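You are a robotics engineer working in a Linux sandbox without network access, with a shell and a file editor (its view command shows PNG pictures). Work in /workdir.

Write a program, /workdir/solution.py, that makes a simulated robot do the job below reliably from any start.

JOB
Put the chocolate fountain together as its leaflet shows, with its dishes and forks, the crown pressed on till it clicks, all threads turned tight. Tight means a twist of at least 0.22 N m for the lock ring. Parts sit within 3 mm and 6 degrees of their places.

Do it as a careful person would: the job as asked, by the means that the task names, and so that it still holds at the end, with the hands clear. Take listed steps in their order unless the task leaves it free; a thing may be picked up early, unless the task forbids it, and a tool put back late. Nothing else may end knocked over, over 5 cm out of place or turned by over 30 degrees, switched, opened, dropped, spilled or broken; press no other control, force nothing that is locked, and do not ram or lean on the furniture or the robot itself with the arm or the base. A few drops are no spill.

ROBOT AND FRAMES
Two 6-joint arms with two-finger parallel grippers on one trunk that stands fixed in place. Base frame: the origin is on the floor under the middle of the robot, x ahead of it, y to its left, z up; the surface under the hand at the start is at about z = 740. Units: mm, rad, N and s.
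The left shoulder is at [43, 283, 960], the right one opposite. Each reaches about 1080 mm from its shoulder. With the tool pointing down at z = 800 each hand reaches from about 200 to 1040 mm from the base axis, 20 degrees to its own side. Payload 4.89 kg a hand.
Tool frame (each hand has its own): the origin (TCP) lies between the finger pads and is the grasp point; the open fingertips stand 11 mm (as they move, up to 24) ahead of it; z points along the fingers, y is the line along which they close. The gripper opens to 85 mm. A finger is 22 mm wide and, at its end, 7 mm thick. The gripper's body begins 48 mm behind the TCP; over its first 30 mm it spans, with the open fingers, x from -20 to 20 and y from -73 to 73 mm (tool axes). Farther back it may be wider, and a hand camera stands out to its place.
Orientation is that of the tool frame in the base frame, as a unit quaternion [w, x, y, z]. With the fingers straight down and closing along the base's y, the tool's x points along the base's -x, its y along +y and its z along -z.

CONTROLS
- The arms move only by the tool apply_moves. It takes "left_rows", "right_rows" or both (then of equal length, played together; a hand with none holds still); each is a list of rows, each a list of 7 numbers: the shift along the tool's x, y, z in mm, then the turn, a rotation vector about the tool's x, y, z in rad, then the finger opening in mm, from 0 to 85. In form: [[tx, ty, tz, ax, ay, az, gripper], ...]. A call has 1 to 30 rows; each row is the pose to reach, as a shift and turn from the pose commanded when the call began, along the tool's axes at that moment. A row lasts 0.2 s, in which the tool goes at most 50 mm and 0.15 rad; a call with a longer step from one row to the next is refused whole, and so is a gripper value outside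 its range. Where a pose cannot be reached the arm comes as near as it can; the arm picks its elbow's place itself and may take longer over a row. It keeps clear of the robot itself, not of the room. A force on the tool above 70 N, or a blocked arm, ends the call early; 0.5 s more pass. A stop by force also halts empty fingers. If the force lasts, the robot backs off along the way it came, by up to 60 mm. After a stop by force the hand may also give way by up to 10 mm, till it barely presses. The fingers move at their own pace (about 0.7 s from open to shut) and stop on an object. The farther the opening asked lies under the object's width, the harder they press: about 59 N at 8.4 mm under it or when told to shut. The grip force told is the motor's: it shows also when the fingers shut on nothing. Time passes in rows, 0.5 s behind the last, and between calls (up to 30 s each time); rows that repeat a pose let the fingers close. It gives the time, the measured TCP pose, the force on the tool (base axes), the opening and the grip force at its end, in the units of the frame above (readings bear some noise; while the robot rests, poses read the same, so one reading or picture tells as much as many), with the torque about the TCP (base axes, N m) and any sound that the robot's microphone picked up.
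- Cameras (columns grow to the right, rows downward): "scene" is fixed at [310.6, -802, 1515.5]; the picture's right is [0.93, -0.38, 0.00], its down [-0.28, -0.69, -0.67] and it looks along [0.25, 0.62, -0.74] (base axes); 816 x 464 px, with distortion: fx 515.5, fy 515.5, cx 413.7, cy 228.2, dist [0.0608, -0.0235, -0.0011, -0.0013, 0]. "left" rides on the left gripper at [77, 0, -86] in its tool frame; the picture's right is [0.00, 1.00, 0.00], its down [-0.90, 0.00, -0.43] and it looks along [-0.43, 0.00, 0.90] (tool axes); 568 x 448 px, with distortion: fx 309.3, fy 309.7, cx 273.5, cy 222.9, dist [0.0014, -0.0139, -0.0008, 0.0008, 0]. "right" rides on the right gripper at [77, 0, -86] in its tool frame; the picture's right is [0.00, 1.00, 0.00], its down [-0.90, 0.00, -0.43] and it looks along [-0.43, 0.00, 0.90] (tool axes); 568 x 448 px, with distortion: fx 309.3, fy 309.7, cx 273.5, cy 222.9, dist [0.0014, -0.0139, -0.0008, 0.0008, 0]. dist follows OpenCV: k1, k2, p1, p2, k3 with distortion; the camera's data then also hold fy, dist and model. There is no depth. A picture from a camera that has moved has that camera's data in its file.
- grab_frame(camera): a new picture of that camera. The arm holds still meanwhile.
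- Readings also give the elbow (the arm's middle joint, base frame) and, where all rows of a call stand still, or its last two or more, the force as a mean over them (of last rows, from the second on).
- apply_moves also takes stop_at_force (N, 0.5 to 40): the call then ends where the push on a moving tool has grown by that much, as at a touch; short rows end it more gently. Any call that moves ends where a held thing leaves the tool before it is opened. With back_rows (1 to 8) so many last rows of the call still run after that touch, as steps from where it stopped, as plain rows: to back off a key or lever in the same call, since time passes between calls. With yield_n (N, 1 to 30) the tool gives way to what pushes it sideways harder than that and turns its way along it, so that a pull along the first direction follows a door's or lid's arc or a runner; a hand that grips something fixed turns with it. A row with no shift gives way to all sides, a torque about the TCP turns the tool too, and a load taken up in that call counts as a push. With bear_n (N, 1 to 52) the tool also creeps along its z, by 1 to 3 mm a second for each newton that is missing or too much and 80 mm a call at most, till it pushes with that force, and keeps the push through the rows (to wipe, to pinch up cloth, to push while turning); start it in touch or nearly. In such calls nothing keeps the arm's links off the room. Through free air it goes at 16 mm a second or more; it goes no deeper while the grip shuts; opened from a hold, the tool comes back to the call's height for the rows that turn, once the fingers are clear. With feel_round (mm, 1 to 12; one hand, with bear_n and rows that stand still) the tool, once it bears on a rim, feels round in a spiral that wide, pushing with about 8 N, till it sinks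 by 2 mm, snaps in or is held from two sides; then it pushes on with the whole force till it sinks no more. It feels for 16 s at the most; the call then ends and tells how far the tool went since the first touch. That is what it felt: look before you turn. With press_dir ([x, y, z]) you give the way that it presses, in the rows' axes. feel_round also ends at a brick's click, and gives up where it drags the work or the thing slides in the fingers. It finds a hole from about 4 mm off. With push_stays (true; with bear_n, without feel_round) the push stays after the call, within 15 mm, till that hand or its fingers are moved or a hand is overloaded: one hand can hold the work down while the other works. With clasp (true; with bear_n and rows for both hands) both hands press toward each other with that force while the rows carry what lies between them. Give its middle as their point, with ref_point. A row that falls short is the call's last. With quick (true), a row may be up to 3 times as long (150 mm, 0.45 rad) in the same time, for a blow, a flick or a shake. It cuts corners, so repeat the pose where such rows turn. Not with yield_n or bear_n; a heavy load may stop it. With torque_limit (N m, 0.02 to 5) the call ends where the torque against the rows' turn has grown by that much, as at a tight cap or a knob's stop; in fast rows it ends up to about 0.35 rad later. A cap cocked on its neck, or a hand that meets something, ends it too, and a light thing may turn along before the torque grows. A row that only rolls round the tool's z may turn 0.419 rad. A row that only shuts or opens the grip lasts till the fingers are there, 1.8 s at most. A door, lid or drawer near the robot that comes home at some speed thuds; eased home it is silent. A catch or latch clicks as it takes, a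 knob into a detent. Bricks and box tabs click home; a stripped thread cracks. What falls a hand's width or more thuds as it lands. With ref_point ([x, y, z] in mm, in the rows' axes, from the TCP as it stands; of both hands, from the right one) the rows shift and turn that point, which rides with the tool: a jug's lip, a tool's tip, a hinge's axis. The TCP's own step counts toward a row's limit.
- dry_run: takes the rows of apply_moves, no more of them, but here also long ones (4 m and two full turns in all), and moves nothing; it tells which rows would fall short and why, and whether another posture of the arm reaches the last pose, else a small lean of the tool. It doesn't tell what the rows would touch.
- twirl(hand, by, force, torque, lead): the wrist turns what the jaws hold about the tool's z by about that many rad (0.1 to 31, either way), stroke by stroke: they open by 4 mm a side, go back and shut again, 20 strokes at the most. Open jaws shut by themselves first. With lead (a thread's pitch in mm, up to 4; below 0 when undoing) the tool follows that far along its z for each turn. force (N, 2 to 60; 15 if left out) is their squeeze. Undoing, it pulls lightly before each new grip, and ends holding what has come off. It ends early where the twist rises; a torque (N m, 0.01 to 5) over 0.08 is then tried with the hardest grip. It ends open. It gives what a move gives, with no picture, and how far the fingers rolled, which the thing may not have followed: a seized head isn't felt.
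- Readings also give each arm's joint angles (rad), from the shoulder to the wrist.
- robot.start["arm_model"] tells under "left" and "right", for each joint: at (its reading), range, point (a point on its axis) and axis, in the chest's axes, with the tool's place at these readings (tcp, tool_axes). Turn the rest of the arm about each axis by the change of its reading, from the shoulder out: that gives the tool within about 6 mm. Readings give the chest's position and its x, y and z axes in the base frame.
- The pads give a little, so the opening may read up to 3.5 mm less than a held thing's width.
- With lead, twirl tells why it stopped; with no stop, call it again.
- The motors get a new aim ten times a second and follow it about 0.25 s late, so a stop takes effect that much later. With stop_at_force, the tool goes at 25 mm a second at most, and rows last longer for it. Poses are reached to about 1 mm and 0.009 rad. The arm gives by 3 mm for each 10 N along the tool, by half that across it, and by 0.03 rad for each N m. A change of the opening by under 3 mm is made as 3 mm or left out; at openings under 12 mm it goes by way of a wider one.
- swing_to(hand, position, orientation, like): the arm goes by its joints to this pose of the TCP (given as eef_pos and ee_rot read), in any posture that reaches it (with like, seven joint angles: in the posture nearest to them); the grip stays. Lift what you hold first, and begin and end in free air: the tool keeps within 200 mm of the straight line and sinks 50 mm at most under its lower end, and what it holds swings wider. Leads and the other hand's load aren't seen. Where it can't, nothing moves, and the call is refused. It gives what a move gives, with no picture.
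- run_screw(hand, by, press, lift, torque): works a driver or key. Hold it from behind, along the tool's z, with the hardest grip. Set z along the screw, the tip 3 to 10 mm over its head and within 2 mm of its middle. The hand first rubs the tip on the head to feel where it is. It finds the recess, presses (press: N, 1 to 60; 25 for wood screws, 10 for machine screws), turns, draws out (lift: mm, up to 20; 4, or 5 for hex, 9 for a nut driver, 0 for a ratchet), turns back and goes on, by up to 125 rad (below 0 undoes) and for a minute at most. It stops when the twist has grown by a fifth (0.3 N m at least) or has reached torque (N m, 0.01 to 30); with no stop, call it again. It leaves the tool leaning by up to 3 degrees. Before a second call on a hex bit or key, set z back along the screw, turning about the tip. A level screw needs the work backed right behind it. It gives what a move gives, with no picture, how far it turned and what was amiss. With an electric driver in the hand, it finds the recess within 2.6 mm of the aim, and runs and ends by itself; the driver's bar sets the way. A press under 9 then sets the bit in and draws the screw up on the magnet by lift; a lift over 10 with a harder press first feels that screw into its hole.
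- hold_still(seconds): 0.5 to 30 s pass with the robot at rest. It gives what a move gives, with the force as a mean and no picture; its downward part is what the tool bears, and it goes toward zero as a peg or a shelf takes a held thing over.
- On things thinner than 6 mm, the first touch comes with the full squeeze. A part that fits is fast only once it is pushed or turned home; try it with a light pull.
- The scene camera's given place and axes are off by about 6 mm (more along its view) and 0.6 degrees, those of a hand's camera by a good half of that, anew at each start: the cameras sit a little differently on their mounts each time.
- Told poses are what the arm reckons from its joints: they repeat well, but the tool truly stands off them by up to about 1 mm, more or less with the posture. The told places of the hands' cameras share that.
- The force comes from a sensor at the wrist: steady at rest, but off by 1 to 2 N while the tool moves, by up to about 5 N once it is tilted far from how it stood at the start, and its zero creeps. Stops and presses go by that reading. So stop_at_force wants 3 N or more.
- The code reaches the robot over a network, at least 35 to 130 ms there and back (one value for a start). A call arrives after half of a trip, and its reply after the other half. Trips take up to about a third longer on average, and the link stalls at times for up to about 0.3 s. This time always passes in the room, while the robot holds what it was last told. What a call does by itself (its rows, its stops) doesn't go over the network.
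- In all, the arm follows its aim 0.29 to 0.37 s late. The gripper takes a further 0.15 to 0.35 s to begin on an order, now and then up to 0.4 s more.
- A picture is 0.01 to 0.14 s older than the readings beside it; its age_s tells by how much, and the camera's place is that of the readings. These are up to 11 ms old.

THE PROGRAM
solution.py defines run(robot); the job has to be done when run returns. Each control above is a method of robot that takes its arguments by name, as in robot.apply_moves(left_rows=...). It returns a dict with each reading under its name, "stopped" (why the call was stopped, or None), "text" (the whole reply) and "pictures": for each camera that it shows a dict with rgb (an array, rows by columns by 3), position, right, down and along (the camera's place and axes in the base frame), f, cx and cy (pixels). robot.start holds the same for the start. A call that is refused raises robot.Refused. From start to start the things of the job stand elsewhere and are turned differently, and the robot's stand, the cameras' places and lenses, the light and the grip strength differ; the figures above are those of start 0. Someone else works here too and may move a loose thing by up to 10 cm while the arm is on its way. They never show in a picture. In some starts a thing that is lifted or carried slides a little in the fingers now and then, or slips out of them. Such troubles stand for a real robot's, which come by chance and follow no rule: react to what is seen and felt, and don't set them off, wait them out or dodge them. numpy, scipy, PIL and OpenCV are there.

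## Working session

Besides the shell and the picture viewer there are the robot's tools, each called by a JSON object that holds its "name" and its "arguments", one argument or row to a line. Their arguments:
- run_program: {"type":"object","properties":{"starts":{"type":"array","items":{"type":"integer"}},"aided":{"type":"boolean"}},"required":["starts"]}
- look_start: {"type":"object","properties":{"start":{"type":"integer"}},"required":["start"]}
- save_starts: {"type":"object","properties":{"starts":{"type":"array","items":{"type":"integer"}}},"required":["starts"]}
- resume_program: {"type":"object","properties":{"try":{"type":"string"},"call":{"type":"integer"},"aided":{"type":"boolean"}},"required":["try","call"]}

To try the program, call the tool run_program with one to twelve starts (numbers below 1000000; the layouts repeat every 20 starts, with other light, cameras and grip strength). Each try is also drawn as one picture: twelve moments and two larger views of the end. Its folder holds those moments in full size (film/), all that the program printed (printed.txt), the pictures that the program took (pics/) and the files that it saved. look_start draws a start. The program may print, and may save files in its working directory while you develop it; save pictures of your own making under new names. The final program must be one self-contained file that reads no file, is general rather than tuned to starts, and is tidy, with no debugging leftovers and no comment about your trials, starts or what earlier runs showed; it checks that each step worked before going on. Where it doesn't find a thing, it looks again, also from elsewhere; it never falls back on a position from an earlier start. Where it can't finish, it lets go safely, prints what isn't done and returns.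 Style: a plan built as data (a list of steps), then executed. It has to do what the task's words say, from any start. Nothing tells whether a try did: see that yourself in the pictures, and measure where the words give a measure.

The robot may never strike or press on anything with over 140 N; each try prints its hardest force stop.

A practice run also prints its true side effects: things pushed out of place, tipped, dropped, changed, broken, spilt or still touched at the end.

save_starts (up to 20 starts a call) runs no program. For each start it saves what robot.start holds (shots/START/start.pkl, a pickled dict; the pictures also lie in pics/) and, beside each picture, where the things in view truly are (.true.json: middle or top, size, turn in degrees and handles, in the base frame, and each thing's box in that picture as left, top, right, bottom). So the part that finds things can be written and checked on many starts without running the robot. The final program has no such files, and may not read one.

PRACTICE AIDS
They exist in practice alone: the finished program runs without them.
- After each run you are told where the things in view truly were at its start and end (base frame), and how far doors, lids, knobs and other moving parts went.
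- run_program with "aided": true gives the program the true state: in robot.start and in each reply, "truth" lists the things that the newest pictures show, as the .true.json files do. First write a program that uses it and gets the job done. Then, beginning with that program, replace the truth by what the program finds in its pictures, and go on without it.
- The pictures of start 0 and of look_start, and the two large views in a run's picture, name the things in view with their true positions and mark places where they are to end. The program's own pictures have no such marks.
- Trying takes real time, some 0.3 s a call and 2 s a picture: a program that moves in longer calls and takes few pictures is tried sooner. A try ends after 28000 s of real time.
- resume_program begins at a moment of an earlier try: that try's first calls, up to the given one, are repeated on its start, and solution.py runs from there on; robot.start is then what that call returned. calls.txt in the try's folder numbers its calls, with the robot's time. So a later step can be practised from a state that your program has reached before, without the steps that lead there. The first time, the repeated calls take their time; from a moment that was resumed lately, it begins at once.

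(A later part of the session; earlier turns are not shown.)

```bash
cd /workdir && cat src/c_vision.py; cat tmp/endcheck.py
```

```text
# ---------------------------------------------------------------- the gripper

def fingertip(opening):
    """How far the fingertips stand ahead of the TCP."""
    return np.interp(opening, [0, 13, 30, 45, 56, 70, 85], [24, 24.3, 23.7, 21.6, 19.8, 16.4, 11])


def gripper_boxes(opening):
    """The fingers' links and the palm in the tool frame, each as a centre pose and half sizes."""
    y, z = opening / 2, fingertip(opening)
    knuckle = np.interp(opening, [0, 85], [56, 66])
    links = [((y + 3.75, z - 38), (y + 3.75, z), 11, 3.75),
             ((y + 10, z - 38), (y + 9, z - 14), 9, 4.5),
             ((y + 28, z - 54), (y + 9, z - 31), 13.5, 7),
             ((12.7, -77), (y + 11, z - 40), 19.5, 6.5),
             ((knuckle, -92), (y + 25, z - 45), 13.5, 6.5),
             ((15, -100), (15, -49), 18, 15)]
    boxes = []
    for (start, end, width, thickness), side in itertools.product(links, (-1, 1)):
        start, end = np.array([[0, side * start[0], start[1]], [0, side * end[0], end[1]]])
        along = unit(end - start)
        boxes.append((Pose((start + end) / 2, np.c_[[1, 0, 0], np.cross(along, [1, 0, 0]), along]),
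                      np.array([width, thickness, length(end - start) / 2])))
    return boxes


# ---------------------------------------------------------------- seeing

def ramp(values, low, high):
    return np.clip((values - low) / (high - low), 0, 1)


def blur(image, sigma):
    return cv2.GaussianBlur(image, (0, 0), sigma)


def told_pose(picture):
    axes = np.array([picture['right'], picture['down'], picture['along']], float).T
    return Pose(picture['position'], turn(turn_vector(axes)))


class Mount:
    """How a camera is told to sit on its tool, and how it truly sits in that told frame."""

    def __init__(self, told):
        self.told, self.pose = told, Pose()


class View:
    """One picture of a hand camera, made ready for matching.

    The camera is placed by the arm's reading of the TCP, so that pictures and moves share one frame.
    """

    def __init__(self, picture, tcp, opening, mount):
        self.tool = Pose(tcp, told_pose(picture).R @ mount.told.R.T)
        self.told, self.mount = self.tool @ mount.told, mount
        self.focus = np.array([picture['f'], picture.get('fy', picture['f'])], float)
        self.centre = np.array([picture['cx'], picture['cy']], float)
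        self.size = np.array(picture['rgb'].shape[1::-1])
        matrix = np.r_[np.c_[np.diag(self.focus), self.centre], [UP]]
        maps = cv2.initUndistortRectifyMap(matrix, np.array(picture.get('dist', [0.0] * 5), float), None,
                                           matrix, tuple(map(int, self.size)), cv2.CV_32FC1)
        rgb = cv2.remap(np.asarray(picture['rgb'], np.float32), *maps, cv2.INTER_CUBIC,
                        borderMode=cv2.BORDER_REPLICATE).clip(0, 255)
        self.rgb = rgb.astype(np.uint8) if _D['keep'] or _D['n'] > 15 else None  #dev
        image = blur(rgb, 0.7)
        self.image = (image * 64).astype(np.int16)
        self.free_depth = self._hand_depth(opening)
        self.noise, self.fields = self._edge_fields(image)
        self.tints = self._tints(image)

    @property
    def camera(self):
        return self.told @ self.mount.pose

    def _hand_depth(self, opening):
        """For each pixel, how far the camera sees before its own hand is in the way."""
        u, v = np.meshgrid(np.arange(1.5, self.size[0], 4), np.arange(1.5, self.size[1], 4))
        camera = self.tool.inverse() @ self.camera
        rays = np.dstack([(np.dstack([u, v]) - self.centre) / self.focus, np.ones_like(u)]) @ camera.R.T
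        depth = np.full(u.shape, np.inf)
        for box, half in gripper_boxes(opening):
            ends = np.sort([(side * (half + 1) - box.inner(camera.p)) / (rays @ box.R + 1e-9)
                            for side in (-1, 1)], 0)
            enter, leave = ends[0].max(-1), ends[1].min(-1)
            depth = np.where((enter < leave) & (enter > 0), np.minimum(depth, enter), depth)
        depth = cv2.erode(np.minimum(depth, 1e4).astype(np.int16), np.ones((3, 3)))
        depth = cv2.resize(depth, tuple(map(int, self.size)), interpolation=cv2.INTER_NEAREST)
        depth[:3] = depth[-3:] = depth[:, :3] = depth[:, -3:] = 0
        return depth

    def _edge_fields(self, image):
        """The grain, and at three blurs each pixel's edge strength (up to 127) along twice its normal's angle."""
        gain = 60 / (blur(image, 2.5) + 25)
        dx, dy = (cv2.Sobel(image, cv2.CV_32F, *order, scale=1 / 8) * gain for order in ((1, 0), (0, 1)))
        energy = (dx * dx + dy * dy).mean(2)
        noise = max(np.sqrt(np.percentile(energy[self.free_depth > 500], 30)), 0.25)
        scale = cv2.dilate(energy, np.ones((3, 3))) + 0.1 * blur(energy, 3) + (2 * noise + 0.9) ** 2
        doubled = np.dstack([(dx * dx - dy * dy).mean(2), 2 * (dx * dy).mean(2)]) / scale[..., None]
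        fields = [np.round(127 * blur(doubled, sigma)).astype(np.int8) for sigma in (0.5, 1.2, 3.0)]
        return noise, [field.reshape(-1, 2).T.copy() for field in fields]

    def _tints(self, image):
        """For each tint, how far (up to 255) each pixel has it."""
        red, green, blue = np.moveaxis(np.log(image + 8), -1, 0)
        grey = (np.abs(red - green) < 0.2) & (np.abs(green - blue) < 0.25) & (self.free_depth > 500)
        grey &= green > np.percentile(green, 20)
        warm, yellow, light = (a - (np.median(a[grey]) if grey.any() else 0)
                               for a in (red - green, green - blue, green))
        colour, ridge = np.hypot(warm, yellow), cv2.morphologyEx(light, cv2.MORPH_TOPHAT, np.ones((13, 13)))
        return {name: (tint * 255).astype(np.uint8) for name, tint in {
            'red': ramp(warm, 0.3, 0.55) * ramp(yellow - 0.45 * warm, 0.12, -0.02),
            'orange': ramp(warm, 0.25, 0.45) * ramp(yellow, 0.15, 0.3),
            'dark': ramp(light, -0.25, -0.55) * ramp(warm, 0.45, 0.25),
            'white': ramp(cv2.dilate(light, np.ones((5, 5))), 0.0, 0.25) * ramp(colour, 0.3, 0.2),
            'gleam': cv2.dilate(ramp(ridge, 0.08, 0.2), np.ones((3, 3))),
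            'grey': ramp(colour, 0.4, 0.25),
            'busy': np.hypot(*self.fields[1]).reshape(light.shape) > 38,
        }.items()}

    def _rays(self, points):
        """For points of the base frame: their pixels' columns and rows, and their depths."""
        camera = self.camera
        x, y, z = camera.R.T @ points.reshape(-1, 3).T - (camera.p @ camera.R)[:, None]
        z = np.maximum(z, 1.0)
        return [row.reshape(points.shape[:-1]) for row in
                (x / z * self.focus[0] + self.centre[0], y / z * self.focus[1] + self.centre[1], z)]

    def project(self, points):
        return np.stack(self._rays(points)[:2], -1)

    def locate(self, points):
        """Flat pixel indices of points, and which of them the camera can see."""
        u, v, depth = self._rays(points)
        width, height = self.size
        index = (v + 0.5).clip(0, height - 1).astype(int) * width + (u + 0.5).clip(0, width - 1).astype(int)
        return index, (depth > 20) & (depth < self.free_depth.take(index))

    def tangents(self, points, directions):
        return unit(self.project(points + directions * 0.1) - self.project(points))

    def agreement(self, points, tangents, level):
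        """How well the picture shows an edge along each tangent (-1 to 1), and where it can tell."""
        index, seen = self.locate(points)
        u, v = np.moveaxis(tangents, -1, 0)
        first, second = (field.take(index) for field in self.fields[level])
        return (first * ((v * v - u * u) / 127) - second * (2 * u * v / 127)) * seen, seen

    def edges_of(self, thing, covers=()):
        """Points and directions of a thing's edges that are in sight, and their share of all."""
        eye = self.camera.p
        if not self.locate(thing.pose.outer(thing.shape.hull[::9]))[1].any():
            return np.zeros((0, 3)), np.zeros((0, 3)), 0.0
        edges = thing.shape.edges_from(thing.pose.inner(eye))
        points, directions = thing.pose.outer(edges[:, :3]), edges[:, 3:] @ thing.pose.R.T
        seen = self.locate(points)[1]
        sight = thing.middle + np.outer(np.linspace(0, 1, 30), eye - thing.middle)
        covers = [cover for cover in covers if cover is not thing
                  and length(sight - cover.middle).min() < cover.shape.reach + thing.shape.reach]
        if covers:
            seen[seen] = unhidden(points[seen], eye, lambda p: distance_to(covers, p))
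        return points[seen], directions[seen], seen.mean()

    def without(self, things):
        """This view, less the edges that the things account for."""
        mask = np.ones(self.size[::-1], np.int8)
        for thing in things:
            points, directions, _ = self.edges_of(thing, things)
            strokes = self.project(points[:, None] + directions[:, None] * [[-2], [2]])
            cv2.polylines(mask, list(strokes.round().astype(np.int32)), False, 0, 4)
        view = copy.copy(self)
        view.fields = [field * mask.ravel() for field in self.fields]
        return view

    def nearest_edges(self, pixels, tangents, reach):
        """Offsets across each tangent to the likeliest edge within reach, and whether there is one."""
        normals = tangents[:, ::-1] * [-1, 1]
        steps = np.arange(-reach - 1, reach + 1.01, 0.25)
        across = pixels[:, None] + normals[:, None] * steps[:, None]
        profile = np.mean([cv2.remap(self.image, (across + tangents[:, None] * side).astype(np.float32), None,
                                     cv2.INTER_LINEAR, borderMode=cv2.BORDER_REPLICATE)
                           for side in (-1.5, 0, 1.5)], 0)
        profile *= 60 / (profile.mean(1, keepdims=True) + 25 * 64)
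        slope, steps = length(profile[:, 4:] - profile[:, :-4]) / np.sqrt(3), steps[2:-2]
        inner, enough = slope[:, 1:-1], 1.5 * self.noise + 0.6
        merit = np.minimum(inner, 5 * enough) * (inner >= slope[:, 2:]) * (inner >= slope[:, :-2])
        best = (merit * np.exp(-0.5 * (steps[1:-1] / reach) ** 2)).argmax(1) + 1
        peak = slope[np.arange(len(best)), best]
        weights = np.maximum(slope - 0.6 * peak[:, None], 0) * (np.abs(steps - steps[best, None]) < 1.3)
        return normals, weights @ steps / (weights.sum(1) + 1e-9), merit.max(1) > enough


def match(thing, views, covers=()):
    """How well the pictures show the thing (about 0.5 and more if they do), and how much of it."""
    total = coverage = 0.0
    for view in views:
        points, directions, share = view.edges_of(thing, covers)
        if len(points):
            total += share * view.agreement(points, view.tangents(points, directions), 0)[0].mean()
            coverage += share
    return total / max(coverage, 1e-6), coverage


def likeliest(motions, thing, view, covers=(), doubt=0.0):
    """The motions, sorted by how well the picture would show the thing's edges after each.

    Each millimetre that a motion shifts an edge counts against it by doubt.
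    """
    points, directions, _ = view.edges_of(thing, covers)
    if not len(points):
        return [Pose()]
    points, directions = (rows[::len(rows) // 150 + 1] for rows in (points, directions))
    places, turns = np.array([m.p for m in motions]), np.array([m.R.T for m in motions])
    moved = places[:, None] + points @ turns
    support = view.agreement(moved, view.tangents(moved, directions @ turns), 1)[0].mean(1)
    return [motions[i] for i in np.argsort(doubt * length(moved - points).max(1) - support)]


def fit(things, views, spread, axes=np.eye(3), covers=(), reaches=(4, 3, 2, 1.5, 1.5), calibrate=False):
    """Moves things, as one body, till their edges lie on those in the pictures.

    spread tells how far they may be off: three shifts along the given axes and three turns about
    them. With calibrate, the cameras' mounts are fitted too.
    """
    mounts = list({id(view.mount): view.mount for view in views}.values()) if calibrate else []
    spread = np.r_[spread, np.tile([2.5, 2.5, 2.5, 0.004, 0.004, 0.004], len(mounts))] + 1e-6
    moved = np.zeros(len(spread))
    for reach in reaches:
        pivot, rows, offsets = things[0].middle, [np.zeros((0, len(spread)))], [np.zeros(0)]
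        for view, thing in itertools.product(views, things):
            points, directions, _ = view.edges_of(thing, [*covers, *things])
            if len(points) < 5:
                continue
            camera, pixels = view.camera, view.project(points)
            normals, offset, found = view.nearest_edges(pixels, view.tangents(points, directions), reach)
            local, scaled = camera.inner(points), normals * view.focus
            slopes = np.c_[scaled, -(scaled * local[:, :2]).sum(1) / local[:, 2]] / local[:, 2:]
            world, row = slopes @ camera.R.T, np.zeros((len(points), len(spread)))
            row[:, :6] = np.c_[world @ axes, np.cross(points - pivot, world) @ axes]
            if calibrate:
                first = 6 + 6 * mounts.index(view.mount)
                row[:, first:first + 6] = -np.c_[slopes, np.cross(local, slopes)]
            rows.append(row[found])
            offsets.append(offset[found])
        rows, offsets, step = np.vstack(rows), np.concatenate(offsets), np.zeros(len(spread))
        for _ in range(4):
            weights = 0.5 / (1 + ((offsets - rows @ step) / (reach / 3)) ** 2)
            step = np.linalg.solve(rows.T @ (rows * weights[:, None]) + np.diag(spread ** -2),
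                                   rows.T @ (offsets * weights) - moved / spread ** 2)
        moved += step
        motion = Pose(pivot + axes @ step[:3], turn(axes @ step[3:6])) @ Pose(-pivot)
        for thing in things:
            thing.pose = motion @ thing.pose
        for mount, change in zip(mounts, step[6:].reshape(-1, 6)):
            mount.pose = mount.pose @ Pose(change[:3], turn(change[3:]))


def tint_share(views, spots, pose, shifts=np.zeros((1, 3)), slack=0):
    """How far the pictures show the spots' tints, for the pose moved by each of the shifts."""
    total, count = np.full(len(shifts), 1e-3), np.full(len(shifts), 1e-3)
    for view, (name, spot) in itertools.product(views, spots):
        tint = cv2.dilate(view.tints[name], np.ones((slack, slack))) if slack else view.tints[name]
        index, seen = view.locate(pose.outer(spot) + shifts)
        total += tint.ravel()[index] / 255 * seen
        count += seen
    return total / count * ((count > 0.5) | (not spots))


def merit(thing, views, covers=()):
    """How sure it is that the thing is there, by its edges, its tints and how much of it is seen."""
    quality, coverage = match(thing, views, covers)
    return quality * coverage / (coverage + 0.5) * tint_share(views, thing.shape.spots, thing.pose)[0]


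class Relief:
    """The height of the known things over a patch of the table, for finding parts that fell on them."""

    def __init__(self, things, low, high):
        self.low = low - 150
        grid = lattice(*(np.arange(a, b, 2) for a, b in zip(self.low, high + 150)), [TABLE + 240])
        tops = grid.reshape(-1, 3)
        drops = free_run(tops, np.tile(-UP, (len(tops), 1)), tops[:, 2] - TABLE, lambda p: distance_to(things, p))
        heights = np.maximum(tops[:, 2] - drops, TABLE).reshape(grid.shape[:2]).astype(np.float32)
        self.narrowed, self.widened = cv2.erode(heights, np.ones((3, 3))), cv2.dilate(heights, np.ones((5, 5)))

    def perches(self, part, rest, places):
        """Of the places, raised onto the things, those where a part in this pose would be propped up.

        A small lean needs no known prop: the part may have pushed a fork under itself as it fell.
        """
        hull = rest.outer(part.hull[np.linspace(0, len(part.hull) - 1, 150).astype(int)])
        cells = sum(np.round(xy / 2).astype(int) @ [self.narrowed.shape[1], 1]
                    for xy in (places[:, None, :2] - self.low, hull[:, :2]))
        heights, ground = (self.narrowed.take(cells) - hull[:, 2]).max(1), self.widened.take(cells)
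        near = heights[:, None] + hull[:, 2] - ground < 4
        ahead = (hull - rest.outer(part.middle))[:, :2] @ unit(rest.axis[:2])
        propped = (near & (ahead > -3)).any(1) & (near & (ahead < 3)).any(1) & (ground > TABLE).any(1)
        return np.c_[places[:, :2], heights][propped | (abs(rest.lean - part.tilts[0]) < 0.5)]


def scan(shape, rests, views, low, high, taken, step, level, count, relief):
    """Tries a shape in its resting poses all over a patch of the table, or of its relief; gives the likeliest."""
    grid = lattice(*(np.arange(a, b, step) for a, b in zip(low, high)), [TABLE]).reshape(-1, 3)
    trials, sieved = [], {}
    for rest in rests:
        mark = rest.outer(shape.mark[1])
        key = tuple(mark.round())
        if relief or key not in sieved:
            places = relief.perches(shape, rest, grid) if relief else grid
            places = places[distance_to(taken, places + mark) > 0]
            sieved[key] = places[tint_share(views, [shape.mark], rest, places, slack=27) > 0.6]
        tinted = tint_share(views, shape.spots, rest, sieved[key])
        places, tinted = sieved[key][tinted > 0.5], tinted[tinted > 0.5]
        cells = np.floor(places[:, :2] / 70) @ [1000, 1]
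        for cell in np.unique(cells):
            here = places[cells == cell]
            pose, shifts = rest + here.mean(0), here - here.mean(0)
            total, coverage = np.zeros(len(here)), np.full(len(here), 0.5)
            for view in views:
                if view.locate(pose.outer(shape.hull[::len(shape.hull) // 20]))[1].mean() > 0.1:
                    edges = shape.sketch_from(pose.inner(view.camera.p))
                    points = pose.outer(edges[:, :3])
                    tangents = view.tangents(points, edges[:, 3:] @ pose.R.T)
                    values, seen = view.agreement(points + shifts[:, None], tangents, level)
                    total += values.mean(1)
                    coverage += seen.mean(1)
            scores = total / coverage * tinted[cells == cell]
            trials += [(scores[i], pose + shifts[i]) for i in np.argsort(-scores)[:3]]
    things, apart = [], max(4 * step, shape.radius / 2)
    for _, pose in sorted(trials, key=lambda trial: -trial[0]):
        thing = Thing(shape, pose)
        if len(things) < count and all(length(thing.middle - other.middle) > apart for other in things):
            things.append(thing)
    return things


def settle(thing, views, covers, reaches):
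    """Fits a thing that rests on the table."""
    fit([thing], views, [10, 10, 0, 0, 0, 0.1 if 0.1 < thing.pose.lean < 3 else 1], covers=covers, reaches=reaches)


def search(shape, rests, views, low, high, known=(), step=4.0, count=6):
    """Things of this shape on a patch of the table, each with its merit, the surest first."""
    coarse = shape in (BASE, LEAFLET)
    found = []
    for thing in scan(shape, rests, views, low, high, known, step, 2 if coarse else 1, count, None):
        settle(thing, views, known, (8, 5, 3, 2) if coarse else (3, 3, 2, 1.5))
        if not any(overlap(thing, other) for other in known):
            found.append((merit(thing, views, known), thing))
    return sorted(found, key=lambda entry: -entry[0])


def search_perched(part, views, low, high, known):
    """Like search, for a part that lies on the known things or leans against them."""
    rests = part.rests(np.arange(0, max(2.3, *part.tilts), 6 / part.reach))
    bare = [view.without(known) for view in views]
    found = []
    for thing in scan(part, rests, bare, low, high, known, 5, 1, 24, Relief(known, low, high)):
        fit([thing], views, [5, 5, 5, 0.15, 0.15, 0.15], covers=known, reaches=(6, 4, 4, 3, 3, 2, 1.5, 1.5))
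        hull = thing.pose.outer(part.hull)
        if distance_to(known, hull).min() > -5 and hull[:, 2].min() > TABLE - 3:
            found.append((0.9 * merit(thing, bare, known), thing))
    return found


def overlap(thing, other):
    """Whether two things would take the same room on the table."""
    if thing.shape is LEAFLET or other.shape in (BASE, LEAFLET):
        return (other.distance(thing.pose.outer(thing.shape.hull[::7])) < -3).mean() > 0.03
    first, second = (t.pose.outer(np.outer(np.linspace(0.1, 0.9, 9), UP) * t.shape.height)[:, :2]
                     for t in (thing, other))
    return length(first[:, None] - second).min() < 0.6 * (thing.shape.radius + other.shape.radius)


class Cloud:
    """An obstacle made of balls of one radius."""

    def __init__(self, centres, radius):
        self.tree, self.radius = cKDTree(np.vstack([centres, [[0, 0, -1e4]]])), radius

    def distance(self, points):
        reach = self.tree.query(points, distance_upper_bound=FAR + self.radius)[0]
        return np.minimum(reach - self.radius, FAR)


def colour_votes(views, points):
    """In how many of the pictures each point looks coloured, and in how many grey."""
    coloured, grey = np.zeros((2, *points.shape[:-1]))
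    for view in views:
        index, seen = view.locate(points)
        tinted = cv2.erode(view.tints['grey'], np.ones((5, 5))).ravel()[index] < 128
        coloured += seen & tinted
        grey += seen & ~tinted
    return coloured, grey


def around(point, reach):
    """The corners of a square patch of the table."""
    return point[:2] + np.array([[-reach], [reach + 0.1]])


def lattice(*axes):
    return np.stack(np.meshgrid(*axes, indexing='ij'), -1).astype(float)


def find_front(views):
    """The x from which on the grey table top is seen, and not the floor."""
    points = lattice(range(250, 450, 5), range(-400, 400, 20), [TABLE])
    coloured, grey = (votes.sum((1, 2)) for votes in colour_votes(views, points))
    return points[grey <= coloured, 0, 0, 0].max(initial=250) + 15


def find_clutter(views, known, low, high):
    """Other things on the table: the room that looks coloured from every side and is no part."""
    cells = lattice(np.arange(low[0], high[0], 9), np.arange(low[1], high[1], 9), TABLE + np.arange(6, 160, 10))
    coloured, grey = colour_votes(views, cells)
    solid = (coloured >= 2) & (grey <= 0.2 * coloured)
    solid[solid] = distance_to(known, cells[solid]) > 14
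    return Cloud(cells[np.logical_and.accumulate(solid, -1)], 6)


import numpy as np
def check(D):
    for s,(b,yaw,dishes,forks) in D.items():
        best=None
        for y in yaw+np.arange(-0.5,0.51,0.1):
            a=np.radians(y); R=np.array([[np.cos(a),-np.sin(a)],[np.sin(a),np.cos(a)]])
            e=lambda P,S:[min(np.linalg.norm((np.array(p)-b)@R-q) for q in S) for p in P]
            d=e(dishes,[(-83,-68.2),(83,-68.2)]); f=e(forks,[(-94,80),(-94,38),(94,80),(94,38)])
            if best is None or max(d+f)<best[0]: best=(max(d+f),np.round(d,1),np.round(f,1))
        print(s,'dishes',best[1],'forks',best[2])
if __name__=='__main__': check({
360:((692,-38),-91,[(626,46),(622,-119)],[(732,56),(774,54),(727,-133),(769,-134)]),
361:((614,-16),170,[(543,66),(708,37)],[(692,-111),(507,-78),(514,-36),(700,-69)]),
362:((662,-92),-179,[(743,-23),(577,-25)],[(757,-128),(757,-171),(568,-131),(569,-172)]),
363:((662,-27),2,[(746,-92),(581,-97)],[(565,51),(566,8),(754,13),(753,56)]),
364:((594,63),-177,[(507,126),(673,135)],[(690,30),(691,-12),(502,21),(503,-22)]),
365:((538,107),-2,[(452,42),(618,35)],[(633,141),(447,190),(635,182),(445,148)]),
366:((645,-91),-91,[(576,-173),(579,-7)],[(727,1),(685,2),(681,-186),(723,-187)]),
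367:((723,-35),-93,[(660,51),(652,-114)],[(798,-133),(807,55),(766,58),(756,-131)]),
368:((733,-80),-90,[(665,-162),(665,3)],[(813,14),(771,14),(813,-174),(770,-174)]),
369:((546,-140),-86,[(472,-61),(484,-226)],[(590,-231),(578,-43),(632,-229),(620,-40)])})
```

{"name": "run_program", "arguments": {
  "starts": [400,401,402,403,404,405,406,407,408,409]
}}

```text
start 400: the program ran to its end; ended at 738 s after 260 calls; force stops 0; side effects: none; picture: runs/051_start400/film.png
truly, at the start (base frame, mm): fountain base middle [692.0, -38.0, 794.0], turned -91.0 degrees; dip dish middle [480.0, -485.0, 757.0], turned 146.0 degrees; dip dish middle [726.0, -498.0, 757.0], turned -70.0 degrees; steel basin middle [527.0, 193.0, 756.0], turned 168.0 degrees; plastic auger middle [839.0, -20.0, 797.0], turned -87.0 degrees; steel tower middle [925.0, 140.0, 806.0], turned -6.0 degrees; large tier middle [771.0, 222.0, 757.0], turned -125.0 degrees; medium tier middle [817.0, -230.0, 756.0], turned -99.0 degrees; small tier middle [794.0, -342.0, 755.0], turned -80.0 degrees; dipping fork middle [543.0, -260.0, 746.0], turned 162.0 degrees; dipping fork middle [618.0, -311.0, 746.0], turned -165.0 degrees; dipping fork middle [679.0, -242.0, 746.0], turned 180.0 degrees; dipping fork middle [721.0, -263.0, 746.0], turned -176.0 degrees; lock ring middle [414.0, -137.0, 747.0], turned -124.0 degrees; fountain crown middle [841.0, -463.0, 752.0], turned 30.0 degrees; short red candle middle [646.0, 366.0, 771.0], turned -90.0 degrees
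truly, at the end (base frame, mm): fountain base middle [692.0, -38.0, 794.0], turned -91.0 degrees; dip dish middle [627.0, 47.0, 773.0], turned 131.0 degrees; dip dish middle [621.0, -119.0, 773.0], turned -25.0 degrees; steel basin middle [691.0, -38.0, 818.0], turned 150.0 degrees; plastic auger middle [692.0, -37.0, 891.0], turned -87.0 degrees; steel tower middle [692.0, -38.0, 885.0], turned -6.0 degrees; large tier middle [693.0, -38.0, 858.0], turned -125.0 degrees; medium tier middle [693.0, -37.0, 889.0], turned -99.0 degrees; small tier middle [693.0, -37.0, 918.0], turned -65.0 degrees; dipping fork middle [733.0, 55.0, 834.0], turned -35.0 degrees; dipping fork middle [728.0, -132.0, 834.0], turned 29.0 degrees; dipping fork middle [769.0, -134.0, 834.0], turned 18.0 degrees; lock ring middle [692.0, -38.0, 812.0], turned -137.0 degrees; fountain crown middle [692.0, -38.0, 953.0], turned 30.0 degrees
done: find the base and the parts
done: dish 1 into its well
done: dish 2 into its well
done: basin over the boss
done: lock ring onto the boss
done: lock ring turned tight
done: auger onto the drive pin
done: tower over the auger
done: large tier onto the tower
done: medium tier onto the tower
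done: small tier onto the tower
done: crown onto the tower
done: crown pressed till it clicks
done: fork 1 into its holder
done: fork 2 into its holder
done: fork 3 into its holder
done: fork 4 into its holder
done: all looked over
done: hands clear

start 401: the program ran to its end; ended at 802 s after 275 calls; force stops 0; side effects: none; picture: runs/051_start401/film.png
truly, at the start (base frame, mm): fountain base middle [614.0, -16.0, 794.0], turned 170.0 degrees; dip dish middle [525.0, -447.0, 757.0], turned 37.0 degrees; dip dish middle [707.0, -503.0, 757.0], turned -37.0 degrees; steel basin middle [734.0, 208.0, 756.0], turned -84.0 degrees; plastic auger middle [902.0, 19.0, 797.0], turned -97.0 degrees; steel tower middle [809.0, -2.0, 806.0], turned 76.0 degrees; large tier middle [929.0, 214.0, 757.0], turned 120.0 degrees; medium tier middle [850.0, -212.0, 756.0], turned -99.0 degrees; small tier middle [1007.0, -446.0, 755.0], turned -85.0 degrees; dipping fork middle [588.0, -242.0, 746.0], turned 151.0 degrees; dipping fork middle [687.0, -262.0, 746.0], turned -174.0 degrees; dipping fork middle [725.0, -234.0, 746.0], turned -174.0 degrees; dipping fork middle [764.0, -259.0, 746.0], turned -173.0 degrees; lock ring middle [798.0, -469.0, 747.0], turned -113.0 degrees; fountain crown middle [683.0, -379.0, 752.0], turned 76.0 degrees; candle cup middle [628.0, 333.0, 753.0], turned 0.0 degrees
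truly, at the end (base frame, mm): fountain base middle [614.0, -16.0, 794.0], turned 170.0 degrees; dip dish middle [544.0, 65.0, 773.0], turned 6.0 degrees; dip dish middle [707.0, 38.0, 773.0], turned 23.0 degrees; steel basin middle [614.0, -15.0, 818.0], turned -79.0 degrees; plastic auger middle [613.0, -16.0, 891.0], turned -97.0 degrees; steel tower middle [614.0, -16.0, 885.0], turned 76.0 degrees; large tier middle [614.0, -16.0, 858.0], turned 120.0 degrees; medium tier middle [614.0, -16.0, 889.0], turned -97.0 degrees; small tier middle [614.0, -16.0, 918.0], turned -84.0 degrees; dipping fork middle [692.0, -111.0, 834.0], turned 30.0 degrees; dipping fork middle [507.0, -79.0, 834.0], turned -11.0 degrees; dipping fork middle [515.0, -36.0, 834.0], turned -56.0 degrees; dipping fork middle [700.0, -69.0, 834.0], turned -114.0 degrees; lock ring middle [614.0, -16.0, 812.0], turned -76.0 degrees; fountain crown middle [614.0, -16.0, 953.0], turned 76.0 degrees
done: find the base and the parts
done: dish 1 into its well
done: dish 2 into its well
done: basin over the boss
done: lock ring onto the boss
done: lock ring turned tight
done: auger onto the drive pin
done: tower over the auger
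done: large tier onto the tower
  the medium tier is not where it was
done: medium tier onto the tower
done: small tier onto the tower
done: crown onto the tower
done: crown pressed till it clicks
done: fork 1 into its holder
done: fork 2 into its holder
done: fork 3 into its holder
done: fork 4 into its holder
done: all looked over
done: hands clear

start 402: the program ran to its end; ended at 758 s after 264 calls; force stops 0; side effects: none; picture: runs/051_start402/film.png
truly, at the start (base frame, mm): fountain base middle [662.0, -92.0, 794.0], turned -179.0 degrees; dip dish middle [418.0, -312.0, 757.0], turned 161.0 degrees; dip dish middle [617.0, -576.0, 757.0], turned 40.0 degrees; steel basin middle [654.0, 155.0, 756.0], turned -81.0 degrees; plastic auger middle [809.0, 143.0, 797.0], turned -118.0 degrees; steel tower middle [784.0, 64.0, 806.0], turned -78.0 degrees; large tier middle [954.0, 102.0, 757.0], turned -87.0 degrees; medium tier middle [802.0, -291.0, 756.0], turned -78.0 degrees; small tier middle [886.0, -513.0, 755.0], turned 174.0 degrees; dipping fork middle [494.0, -280.0, 746.0], turned 170.0 degrees; dipping fork middle [571.0, -343.0, 746.0], turned -178.0 degrees; dipping fork middle [629.0, -284.0, 746.0], turned -171.0 degrees; dipping fork middle [683.0, -306.0, 746.0], turned 179.0 degrees; lock ring middle [710.0, -444.0, 747.0], turned 117.0 degrees; fountain crown middle [736.0, -570.0, 752.0], turned 22.0 degrees; short red candle middle [646.0, 316.0, 771.0], turned -90.0 degrees
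truly, at the end (base frame, mm): fountain base middle [662.0, -92.0, 794.0], turned -179.0 degrees; dip dish middle [579.0, -25.0, 773.0], turned 131.0 degrees; dip dish middle [744.0, -22.0, 773.0], turned 100.0 degrees; steel basin middle [662.0, -91.0, 818.0], turned -54.0 degrees; plastic auger middle [662.0, -92.0, 891.0], turned -118.0 degrees; steel tower middle [662.0, -92.0, 885.0], turned -78.0 degrees; large tier middle [663.0, -92.0, 858.0], turned -87.0 degrees; medium tier middle [662.0, -91.0, 889.0], turned -63.0 degrees; small tier middle [662.0, -92.0, 918.0], turned -155.0 degrees; dipping fork middle [756.0, -129.0, 834.0], turned -101.0 degrees; dipping fork middle [757.0, -170.0, 834.0], turned 31.0 degrees; dipping fork middle [568.0, -131.0, 834.0], turned -22.0 degrees; dipping fork middle [569.0, -173.0, 834.0], turned -17.0 degrees; lock ring middle [662.0, -92.0, 812.0], turned 106.0 degrees; fountain crown middle [662.0, -92.0, 953.0], turned 21.0 degrees
done: find the base and the parts
done: dish 1 into its well
done: dish 2 into its well
done: basin over the boss
done: lock ring onto the boss
done: lock ring turned tight
done: auger onto the drive pin
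done: tower over the auger
done: large tier onto the tower
done: medium tier onto the tower
done: small tier onto the tower
  the crown is not where it was
done: crown onto the tower
done: crown pressed till it clicks
done: fork 1 into its holder
done: fork 2 into its holder
done: fork 3 into its holder
done: fork 4 into its holder
done: all looked over
done: hands clear

start 403: the program ran to its end; ended at 779 s after 273 calls; force stops 0; side effects: none; picture: runs/051_start403/film.png
truly, at the start (base frame, mm): fountain base middle [662.0, -27.0, 794.0], turned 2.0 degrees; dip dish middle [583.0, -481.0, 757.0], turned 47.0 degrees; dip dish middle [758.0, -403.0, 757.0], turned -176.0 degrees; steel basin middle [586.0, 196.0, 756.0], turned -66.0 degrees; plastic auger middle [891.0, 101.0, 797.0], turned -85.0 degrees; steel tower middle [857.0, -36.0, 806.0], turned -149.0 degrees; large tier middle [884.0, 229.0, 757.0], turned 171.0 degrees; medium tier middle [869.0, -181.0, 756.0], turned -90.0 degrees; small tier middle [855.0, -342.0, 755.0], turned -173.0 degrees; dipping fork middle [619.0, -285.0, 746.0], turned -180.0 degrees; dipping fork middle [684.0, -278.0, 746.0], turned -173.0 degrees; dipping fork middle [728.0, -252.0, 746.0], turned -178.0 degrees; dipping fork middle [777.0, -251.0, 746.0], turned 173.0 degrees; lock ring middle [501.0, -232.0, 747.0], turned 170.0 degrees; fountain crown middle [896.0, -452.0, 752.0], turned -154.0 degrees; candle cup middle [628.0, 333.0, 753.0], turned 0.0 degrees
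truly, at the end (base frame, mm): fountain base middle [662.0, -27.0, 794.0], turned 2.0 degrees; dip dish middle [747.0, -93.0, 773.0], turned 2.0 degrees; dip dish middle [581.0, -98.0, 773.0], turned -131.0 degrees; steel basin middle [661.0, -27.0, 818.0], turned -60.0 degrees; plastic auger middle [661.0, -27.0, 891.0], turned -85.0 degrees; steel tower middle [662.0, -27.0, 885.0], turned -143.0 degrees; large tier middle [661.0, -28.0, 858.0], turned 176.0 degrees; medium tier middle [661.0, -27.0, 889.0], turned -90.0 degrees; small tier middle [662.0, -27.0, 918.0], turned -173.0 degrees; dipping fork middle [565.0, 50.0, 834.0], turned -1.0 degrees; dipping fork middle [566.0, 8.0, 834.0], turned 36.0 degrees; dipping fork middle [754.0, 14.0, 834.0], turned 120.0 degrees; dipping fork middle [753.0, 56.0, 834.0], turned -53.0 degrees; lock ring middle [662.0, -27.0, 812.0], turned 110.0 degrees; fountain crown middle [662.0, -27.0, 953.0], turned -154.0 degrees
done: find the base and the parts
done: dish 1 into its well
done: dish 2 into its well
done: basin over the boss
done: lock ring onto the boss
done: lock ring turned tight
done: auger onto the drive pin
  the tower slipped out of the fingers
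done: tower over the auger
done: large tier onto the tower
done: medium tier onto the tower
done: small tier onto the tower
done: crown onto the tower
done: crown pressed till it clicks
done: fork 1 into its holder
done: fork 2 into its holder
done: fork 3 into its holder
done: fork 4 into its holder
done: all looked over
done: hands clear

start 404: the program ran to its end; ended at 792 s after 272 calls; force stops 0; side effects: none; picture: runs/051_start404/film.png
truly, at the start (base frame, mm): fountain base middle [594.0, 63.0, 794.0], turned -177.0 degrees; dip dish middle [473.0, -414.0, 757.0], turned 176.0 degrees; dip dish middle [759.0, -300.0, 757.0], turned -96.0 degrees; steel basin middle [534.0, 308.0, 756.0], turned -5.0 degrees; plastic auger middle [802.0, 170.0, 797.0], turned -85.0 degrees; steel tower middle [880.0, 262.0, 806.0], turned -176.0 degrees; large tier middle [767.0, 319.0, 757.0], turned -107.0 degrees; medium tier middle [759.0, -188.0, 756.0], turned -76.0 degrees; small tier middle [608.0, -320.0, 755.0], turned -165.0 degrees; dipping fork middle [523.0, -127.0, 746.0], turned 173.0 degrees; dipping fork middle [574.0, -177.0, 746.0], turned 172.0 degrees; dipping fork middle [629.0, -177.0, 746.0], turned 175.0 degrees; dipping fork middle [673.0, -184.0, 746.0], turned -178.0 degrees; lock ring middle [805.0, -376.0, 747.0], turned -1.0 degrees; fountain crown middle [951.0, -291.0, 752.0], turned -168.0 degrees; short red candle middle [596.0, 466.0, 771.0], turned -90.0 degrees
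truly, at the end (base frame, mm): fountain base middle [594.0, 63.0, 794.0], turned -177.0 degrees; dip dish middle [507.0, 127.0, 773.0], turned 161.0 degrees; dip dish middle [672.0, 135.0, 773.0], turned -66.0 degrees; steel basin middle [594.0, 63.0, 818.0], turned 5.0 degrees; plastic auger middle [594.0, 63.0, 891.0], turned -85.0 degrees; steel tower middle [594.0, 63.0, 885.0], turned 170.0 degrees; large tier middle [595.0, 63.0, 858.0], turned -121.0 degrees; medium tier middle [594.0, 63.0, 889.0], turned -91.0 degrees; small tier middle [594.0, 63.0, 918.0], turned -165.0 degrees; dipping fork middle [690.0, 30.0, 834.0], turned -114.0 degrees; dipping fork middle [692.0, -12.0, 834.0], turned 36.0 degrees; dipping fork middle [502.0, 20.0, 834.0], turned -22.0 degrees; dipping fork middle [504.0, -22.0, 834.0], turned 0.0 degrees; lock ring middle [594.0, 63.0, 812.0], turned -10.0 degrees; fountain crown middle [594.0, 63.0, 953.0], turned -168.0 degrees
done: find the base and the parts
done: dish 1 into its well
done: dish 2 into its well
done: basin over the boss
done: lock ring onto the boss
done: lock ring turned tight
done: auger onto the drive pin
done: tower over the auger
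  the hand did not get down to the large tier
done: large tier onto the tower
done: medium tier onto the tower
done: small tier onto the tower
done: crown onto the tower
done: crown pressed till it clicks
done: fork 1 into its holder
done: fork 2 into its holder
done: fork 3 into its holder
done: fork 4 into its holder
done: all looked over
done: hands clear

start 405: the program ran to its end; ended at 794 s after 264 calls; force stops 0; side effects: none; picture: runs/051_start405/film.png
truly, at the start (base frame, mm): fountain base middle [538.0, 107.0, 794.0], turned -3.0 degrees; dip dish middle [378.0, -95.0, 757.0], turned -126.0 degrees; dip dish middle [740.0, -406.0, 757.0], turned 141.0 degrees; steel basin middle [732.0, 342.0, 756.0], turned -172.0 degrees; plastic auger middle [816.0, 166.0, 797.0], turned -69.0 degrees; steel tower middle [728.0, 92.0, 806.0], turned 65.0 degrees; large tier middle [959.0, 310.0, 757.0], turned -114.0 degrees; medium tier middle [812.0, -24.0, 756.0], turned -104.0 degrees; small tier middle [817.0, -152.0, 755.0], turned -129.0 degrees; dipping fork middle [485.0, -151.0, 746.0], turned 143.0 degrees; dipping fork middle [612.0, -185.0, 746.0], turned -162.0 degrees; dipping fork middle [681.0, -129.0, 746.0], turned -173.0 degrees; dipping fork middle [733.0, -173.0, 746.0], turned -176.0 degrees; lock ring middle [1008.0, -327.0, 747.0], turned -178.0 degrees; fountain crown middle [527.0, -364.0, 752.0], turned -138.0 degrees; candle cup middle [578.0, 433.0, 753.0], turned 0.0 degrees
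truly, at the end (base frame, mm): fountain base middle [538.0, 107.0, 794.0], turned -2.0 degrees; dip dish middle [452.0, 42.0, 773.0], turned -126.0 degrees; dip dish middle [617.0, 35.0, 773.0], turned 127.0 degrees; steel basin middle [538.0, 106.0, 818.0], turned -167.0 degrees; steel tower middle [538.0, 107.0, 885.0], turned 64.0 degrees; large tier middle [538.0, 107.0, 858.0], turned -128.0 degrees; medium tier middle [538.0, 106.0, 889.0], turned -89.0 degrees; small tier middle [538.0, 107.0, 918.0], turned -128.0 degrees; dipping fork middle [634.0, 140.0, 834.0], turned 127.0 degrees; dipping fork middle [447.0, 190.0, 834.0], turned 46.0 degrees; dipping fork middle [635.0, 182.0, 834.0], turned 110.0 degrees; dipping fork middle [445.0, 149.0, 834.0], turned 32.0 degrees; lock ring middle [538.0, 107.0, 812.0], turned -172.0 degrees; fountain crown middle [538.0, 107.0, 953.0], turned -138.0 degrees
done: find the base and the parts
done: dish 1 into its well
done: dish 2 into its well
done: basin over the boss
done: lock ring onto the boss
done: lock ring turned tight
done: auger onto the drive pin
done: tower over the auger
done: large tier onto the tower
done: medium tier onto the tower
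done: small tier onto the tower
done: crown onto the tower
done: crown pressed till it clicks
done: fork 1 into its holder
done: fork 2 into its holder
done: fork 3 into its holder
done: fork 4 into its holder
done: all looked over
done: hands clear

start 406: the program ran to its end; ended at 714 s after 257 calls; force stops 0; side effects: none; picture: runs/051_start406/film.png
truly, at the start (base frame, mm): fountain base middle [645.0, -91.0, 794.0], turned -91.0 degrees; dip dish middle [381.0, -376.0, 757.0], turned 56.0 degrees; dip dish middle [376.0, -199.0, 757.0], turned 176.0 degrees; steel basin middle [419.0, 62.0, 756.0], turned 63.0 degrees; plastic auger middle [813.0, 93.0, 797.0], turned -103.0 degrees; steel tower middle [742.0, 98.0, 806.0], turned 88.0 degrees; large tier middle [861.0, 209.0, 757.0], turned -101.0 degrees; medium tier middle [759.0, -378.0, 756.0], turned 27.0 degrees; small tier middle [877.0, -534.0, 755.0], turned -82.0 degrees; dipping fork middle [464.0, -225.0, 746.0], turned -158.0 degrees; dipping fork middle [530.0, -345.0, 746.0], turned 172.0 degrees; dipping fork middle [603.0, -339.0, 746.0], turned -150.0 degrees; dipping fork middle [669.0, -300.0, 746.0], turned -175.0 degrees; lock ring middle [529.0, -569.0, 747.0], turned 94.0 degrees; fountain crown middle [662.0, -502.0, 752.0], turned 67.0 degrees; short red candle middle [596.0, 316.0, 771.0], turned -90.0 degrees
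truly, at the end (base frame, mm): fountain base middle [645.0, -91.0, 794.0], turned -91.0 degrees; dip dish middle [576.0, -173.0, 773.0], turned 101.0 degrees; dip dish middle [579.0, -7.0, 773.0], turned 116.0 degrees; steel basin middle [645.0, -92.0, 818.0], turned 30.0 degrees; plastic auger middle [645.0, -92.0, 891.0], turned -103.0 degrees; steel tower middle [645.0, -91.0, 885.0], turned 88.0 degrees; large tier middle [646.0, -91.0, 858.0], turned -102.0 degrees; medium tier middle [645.0, -91.0, 889.0], turned 72.0 degrees; small tier middle [646.0, -91.0, 918.0], turned -83.0 degrees; dipping fork middle [727.0, 1.0, 834.0], turned -24.0 degrees; dipping fork middle [685.0, 2.0, 834.0], turned -25.0 degrees; dipping fork middle [681.0, -186.0, 834.0], turned 29.0 degrees; dipping fork middle [723.0, -187.0, 834.0], turned 19.0 degrees; lock ring middle [645.0, -91.0, 812.0], turned 155.0 degrees; fountain crown middle [645.0, -91.0, 953.0], turned 67.0 degrees
done: find the base and the parts
done: dish 1 into its well
done: dish 2 into its well
done: basin over the boss
done: lock ring onto the boss
done: lock ring turned tight
done: auger onto the drive pin
done: tower over the auger
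done: large tier onto the tower
done: medium tier onto the tower
done: small tier onto the tower
done: crown onto the tower
done: crown pressed till it clicks
done: fork 1 into its holder
done: fork 2 into its holder
done: fork 3 into its holder
done: fork 4 into its holder
done: all looked over
done: hands clear

start 407: the program ran to its end; ended at 751 s after 268 calls; force stops 0; side effects: none; picture: runs/051_start407/film.png
truly, at the start (base frame, mm): fountain base middle [723.0, -35.0, 794.0], turned -93.0 degrees; dip dish middle [692.0, -452.0, 757.0], turned -11.0 degrees; dip dish middle [543.0, -184.0, 757.0], turned 56.0 degrees; steel basin middle [638.0, 198.0, 756.0], turned 14.0 degrees; plastic auger middle [897.0, 105.0, 797.0], turned -64.0 degrees; steel tower middle [1078.0, 97.0, 806.0], turned -23.0 degrees; large tier middle [841.0, 217.0, 757.0], turned -71.0 degrees; medium tier middle [910.0, -456.0, 756.0], turned -69.0 degrees; small tier middle [874.0, -327.0, 755.0], turned -166.0 degrees; dipping fork middle [628.0, -255.0, 746.0], turned 180.0 degrees; dipping fork middle [673.0, -292.0, 746.0], turned -173.0 degrees; dipping fork middle [735.0, -281.0, 746.0], turned -176.0 degrees; dipping fork middle [791.0, -249.0, 746.0], turned 179.0 degrees; lock ring middle [795.0, -515.0, 747.0], turned 103.0 degrees; fountain crown middle [565.0, -439.0, 752.0], turned -58.0 degrees; candle cup middle [628.0, 333.0, 753.0], turned 0.0 degrees
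truly, at the end (base frame, mm): fountain base middle [723.0, -36.0, 794.0], turned -92.0 degrees; dip dish middle [658.0, 49.0, 773.0], turned -35.0 degrees; dip dish middle [651.0, -115.0, 773.0], turned 71.0 degrees; steel basin middle [722.0, -36.0, 818.0], turned 0.0 degrees; plastic auger middle [723.0, -35.0, 891.0], turned -55.0 degrees; steel tower middle [722.0, -36.0, 885.0], turned -24.0 degrees; large tier middle [722.0, -35.0, 858.0], turned -73.0 degrees; medium tier middle [722.0, -35.0, 889.0], turned -70.0 degrees; small tier middle [722.0, -36.0, 918.0], turned -174.0 degrees; dipping fork middle [798.0, -133.0, 834.0], turned 28.0 degrees; dipping fork middle [806.0, 56.0, 834.0], turned -25.0 degrees; dipping fork middle [764.0, 57.0, 834.0], turned -27.0 degrees; dipping fork middle [757.0, -131.0, 834.0], turned 27.0 degrees; lock ring middle [723.0, -36.0, 812.0], turned 106.0 degrees; fountain crown middle [722.0, -36.0, 953.0], turned -60.0 degrees
done: find the base and the parts
done: dish 1 into its well
done: dish 2 into its well
done: basin over the boss
done: lock ring onto the boss
done: lock ring turned tight
done: auger onto the drive pin
done: tower over the auger
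done: large tier onto the tower
done: medium tier onto the tower
done: small tier onto the tower
done: crown onto the tower
done: crown pressed till it clicks
done: fork 1 into its holder
done: fork 2 into its holder
done: fork 3 into its holder
done: fork 4 into its holder
done: all looked over
done: hands clear

start 408: the program ran to its end; ended at 758 s after 269 calls; force stops 0; side effects: none; picture: runs/051_start408/film.png
truly, at the start (base frame, mm): fountain base middle [733.0, -80.0, 794.0], turned -90.0 degrees; dip dish middle [686.0, -442.0, 757.0], turned 59.0 degrees; dip dish middle [630.0, -564.0, 757.0], turned -98.0 degrees; steel basin middle [661.0, 156.0, 756.0], turned -73.0 degrees; plastic auger middle [823.0, 75.0, 797.0], turned -54.0 degrees; steel tower middle [890.0, -72.0, 806.0], turned 176.0 degrees; large tier middle [957.0, 169.0, 757.0], turned 10.0 degrees; medium tier middle [874.0, -279.0, 756.0], turned -86.0 degrees; small tier middle [807.0, -438.0, 755.0], turned -99.0 degrees; dipping fork middle [595.0, -309.0, 746.0], turned -172.0 degrees; dipping fork middle [650.0, -286.0, 746.0], turned -178.0 degrees; dipping fork middle [697.0, -282.0, 746.0], turned -170.0 degrees; dipping fork middle [765.0, -298.0, 746.0], turned 156.0 degrees; lock ring middle [527.0, -285.0, 747.0], turned -9.0 degrees; fountain crown middle [903.0, -539.0, 752.0], turned 157.0 degrees; candle cup middle [628.0, 283.0, 753.0], turned 0.0 degrees
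truly, at the end (base frame, mm): fountain base middle [733.0, -80.0, 794.0], turned -90.0 degrees; dip dish middle [665.0, -163.0, 773.0], turned 104.0 degrees; dip dish middle [665.0, 3.0, 773.0], turned -114.0 degrees; steel basin middle [732.0, -80.0, 818.0], turned -105.0 degrees; plastic auger middle [733.0, -80.0, 891.0], turned -55.0 degrees; steel tower middle [733.0, -80.0, 885.0], turned 176.0 degrees; large tier middle [733.0, -80.0, 858.0], turned -5.0 degrees; medium tier middle [733.0, -80.0, 889.0], turned -85.0 degrees; small tier middle [733.0, -80.0, 918.0], turned -95.0 degrees; dipping fork middle [813.0, 14.0, 834.0], turned -24.0 degrees; dipping fork middle [770.0, 14.0, 834.0], turned -30.0 degrees; dipping fork middle [813.0, -174.0, 834.0], turned 23.0 degrees; dipping fork middle [771.0, -174.0, 834.0], turned 34.0 degrees; lock ring middle [733.0, -80.0, 812.0], turned -11.0 degrees; fountain crown middle [733.0, -80.0, 953.0], turned 157.0 degrees
done: find the base and the parts
done: dish 1 into its well
done: dish 2 into its well
done: basin over the boss
done: lock ring onto the boss
done: lock ring turned tight
done: auger onto the drive pin
done: tower over the auger
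done: large tier onto the tower
  the medium tier is not where it was
done: medium tier onto the tower
done: small tier onto the tower
done: crown onto the tower
done: crown pressed till it clicks
done: fork 1 into its holder
done: fork 2 into its holder
done: fork 3 into its holder
done: fork 4 into its holder
done: all looked over
done: hands clear

start 409: the program ran to its end; ended at 744 s after 259 calls; force stops 0; side effects: none; picture: runs/051_start409/film.png
truly, at the start (base frame, mm): fountain base middle [546.0, -140.0, 794.0], turned -86.0 degrees; dip dish middle [510.0, -556.0, 757.0], turned 120.0 degrees; dip dish middle [767.0, -589.0, 757.0], turned -46.0 degrees; steel basin middle [413.0, 99.0, 756.0], turned 170.0 degrees; plastic auger middle [731.0, -128.0, 797.0], turned -117.0 degrees; steel tower middle [669.0, 72.0, 806.0], turned 19.0 degrees; large tier middle [784.0, 131.0, 757.0], turned -106.0 degrees; medium tier middle [707.0, -339.0, 756.0], turned -92.0 degrees; small tier middle [724.0, -448.0, 755.0], turned -80.0 degrees; dipping fork middle [388.0, -353.0, 746.0], turned 158.0 degrees; dipping fork middle [494.0, -372.0, 746.0], turned -161.0 degrees; dipping fork middle [578.0, -354.0, 746.0], turned 172.0 degrees; dipping fork middle [634.0, -359.0, 746.0], turned -178.0 degrees; lock ring middle [615.0, -488.0, 747.0], turned 34.0 degrees; fountain crown middle [638.0, -609.0, 752.0], turned 58.0 degrees; short red candle middle [546.0, 266.0, 771.0], turned -90.0 degrees
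truly, at the end (base frame, mm): fountain base middle [546.0, -140.0, 794.0], turned -86.0 degrees; dip dish middle [473.0, -61.0, 773.0], turned 120.0 degrees; dip dish middle [484.0, -227.0, 773.0], turned 29.0 degrees; steel basin middle [547.0, -140.0, 818.0], turned -157.0 degrees; plastic auger middle [546.0, -140.0, 891.0], turned -117.0 degrees; steel tower middle [546.0, -140.0, 885.0], turned 17.0 degrees; large tier middle [546.0, -140.0, 858.0], turned -121.0 degrees; medium tier middle [546.0, -140.0, 889.0], turned -92.0 degrees; small tier middle [546.0, -140.0, 918.0], turned -85.0 degrees; dipping fork middle [590.0, -231.0, 834.0], turned 37.0 degrees; dipping fork middle [578.0, -43.0, 834.0], turned -27.0 degrees; dipping fork middle [632.0, -229.0, 834.0], turned 36.0 degrees; dipping fork middle [620.0, -40.0, 834.0], turned -30.0 degrees; lock ring middle [546.0, -140.0, 812.0], turned 29.0 degrees; fountain crown middle [546.0, -140.0, 953.0], turned 58.0 degrees
done: find the base and the parts
done: dish 1 into its well
done: dish 2 into its well
done: basin over the boss
done: lock ring onto the boss
done: lock ring turned tight
done: auger onto the drive pin
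done: tower over the auger
done: large tier onto the tower
done: medium tier onto the tower
done: small tier onto the tower
done: crown onto the tower
done: crown pressed till it clicks
done: fork 1 into its holder
done: fork 2 into its holder
done: fork 3 into its holder
done: fork 4 into its holder
done: all looked over
done: hands clear
```

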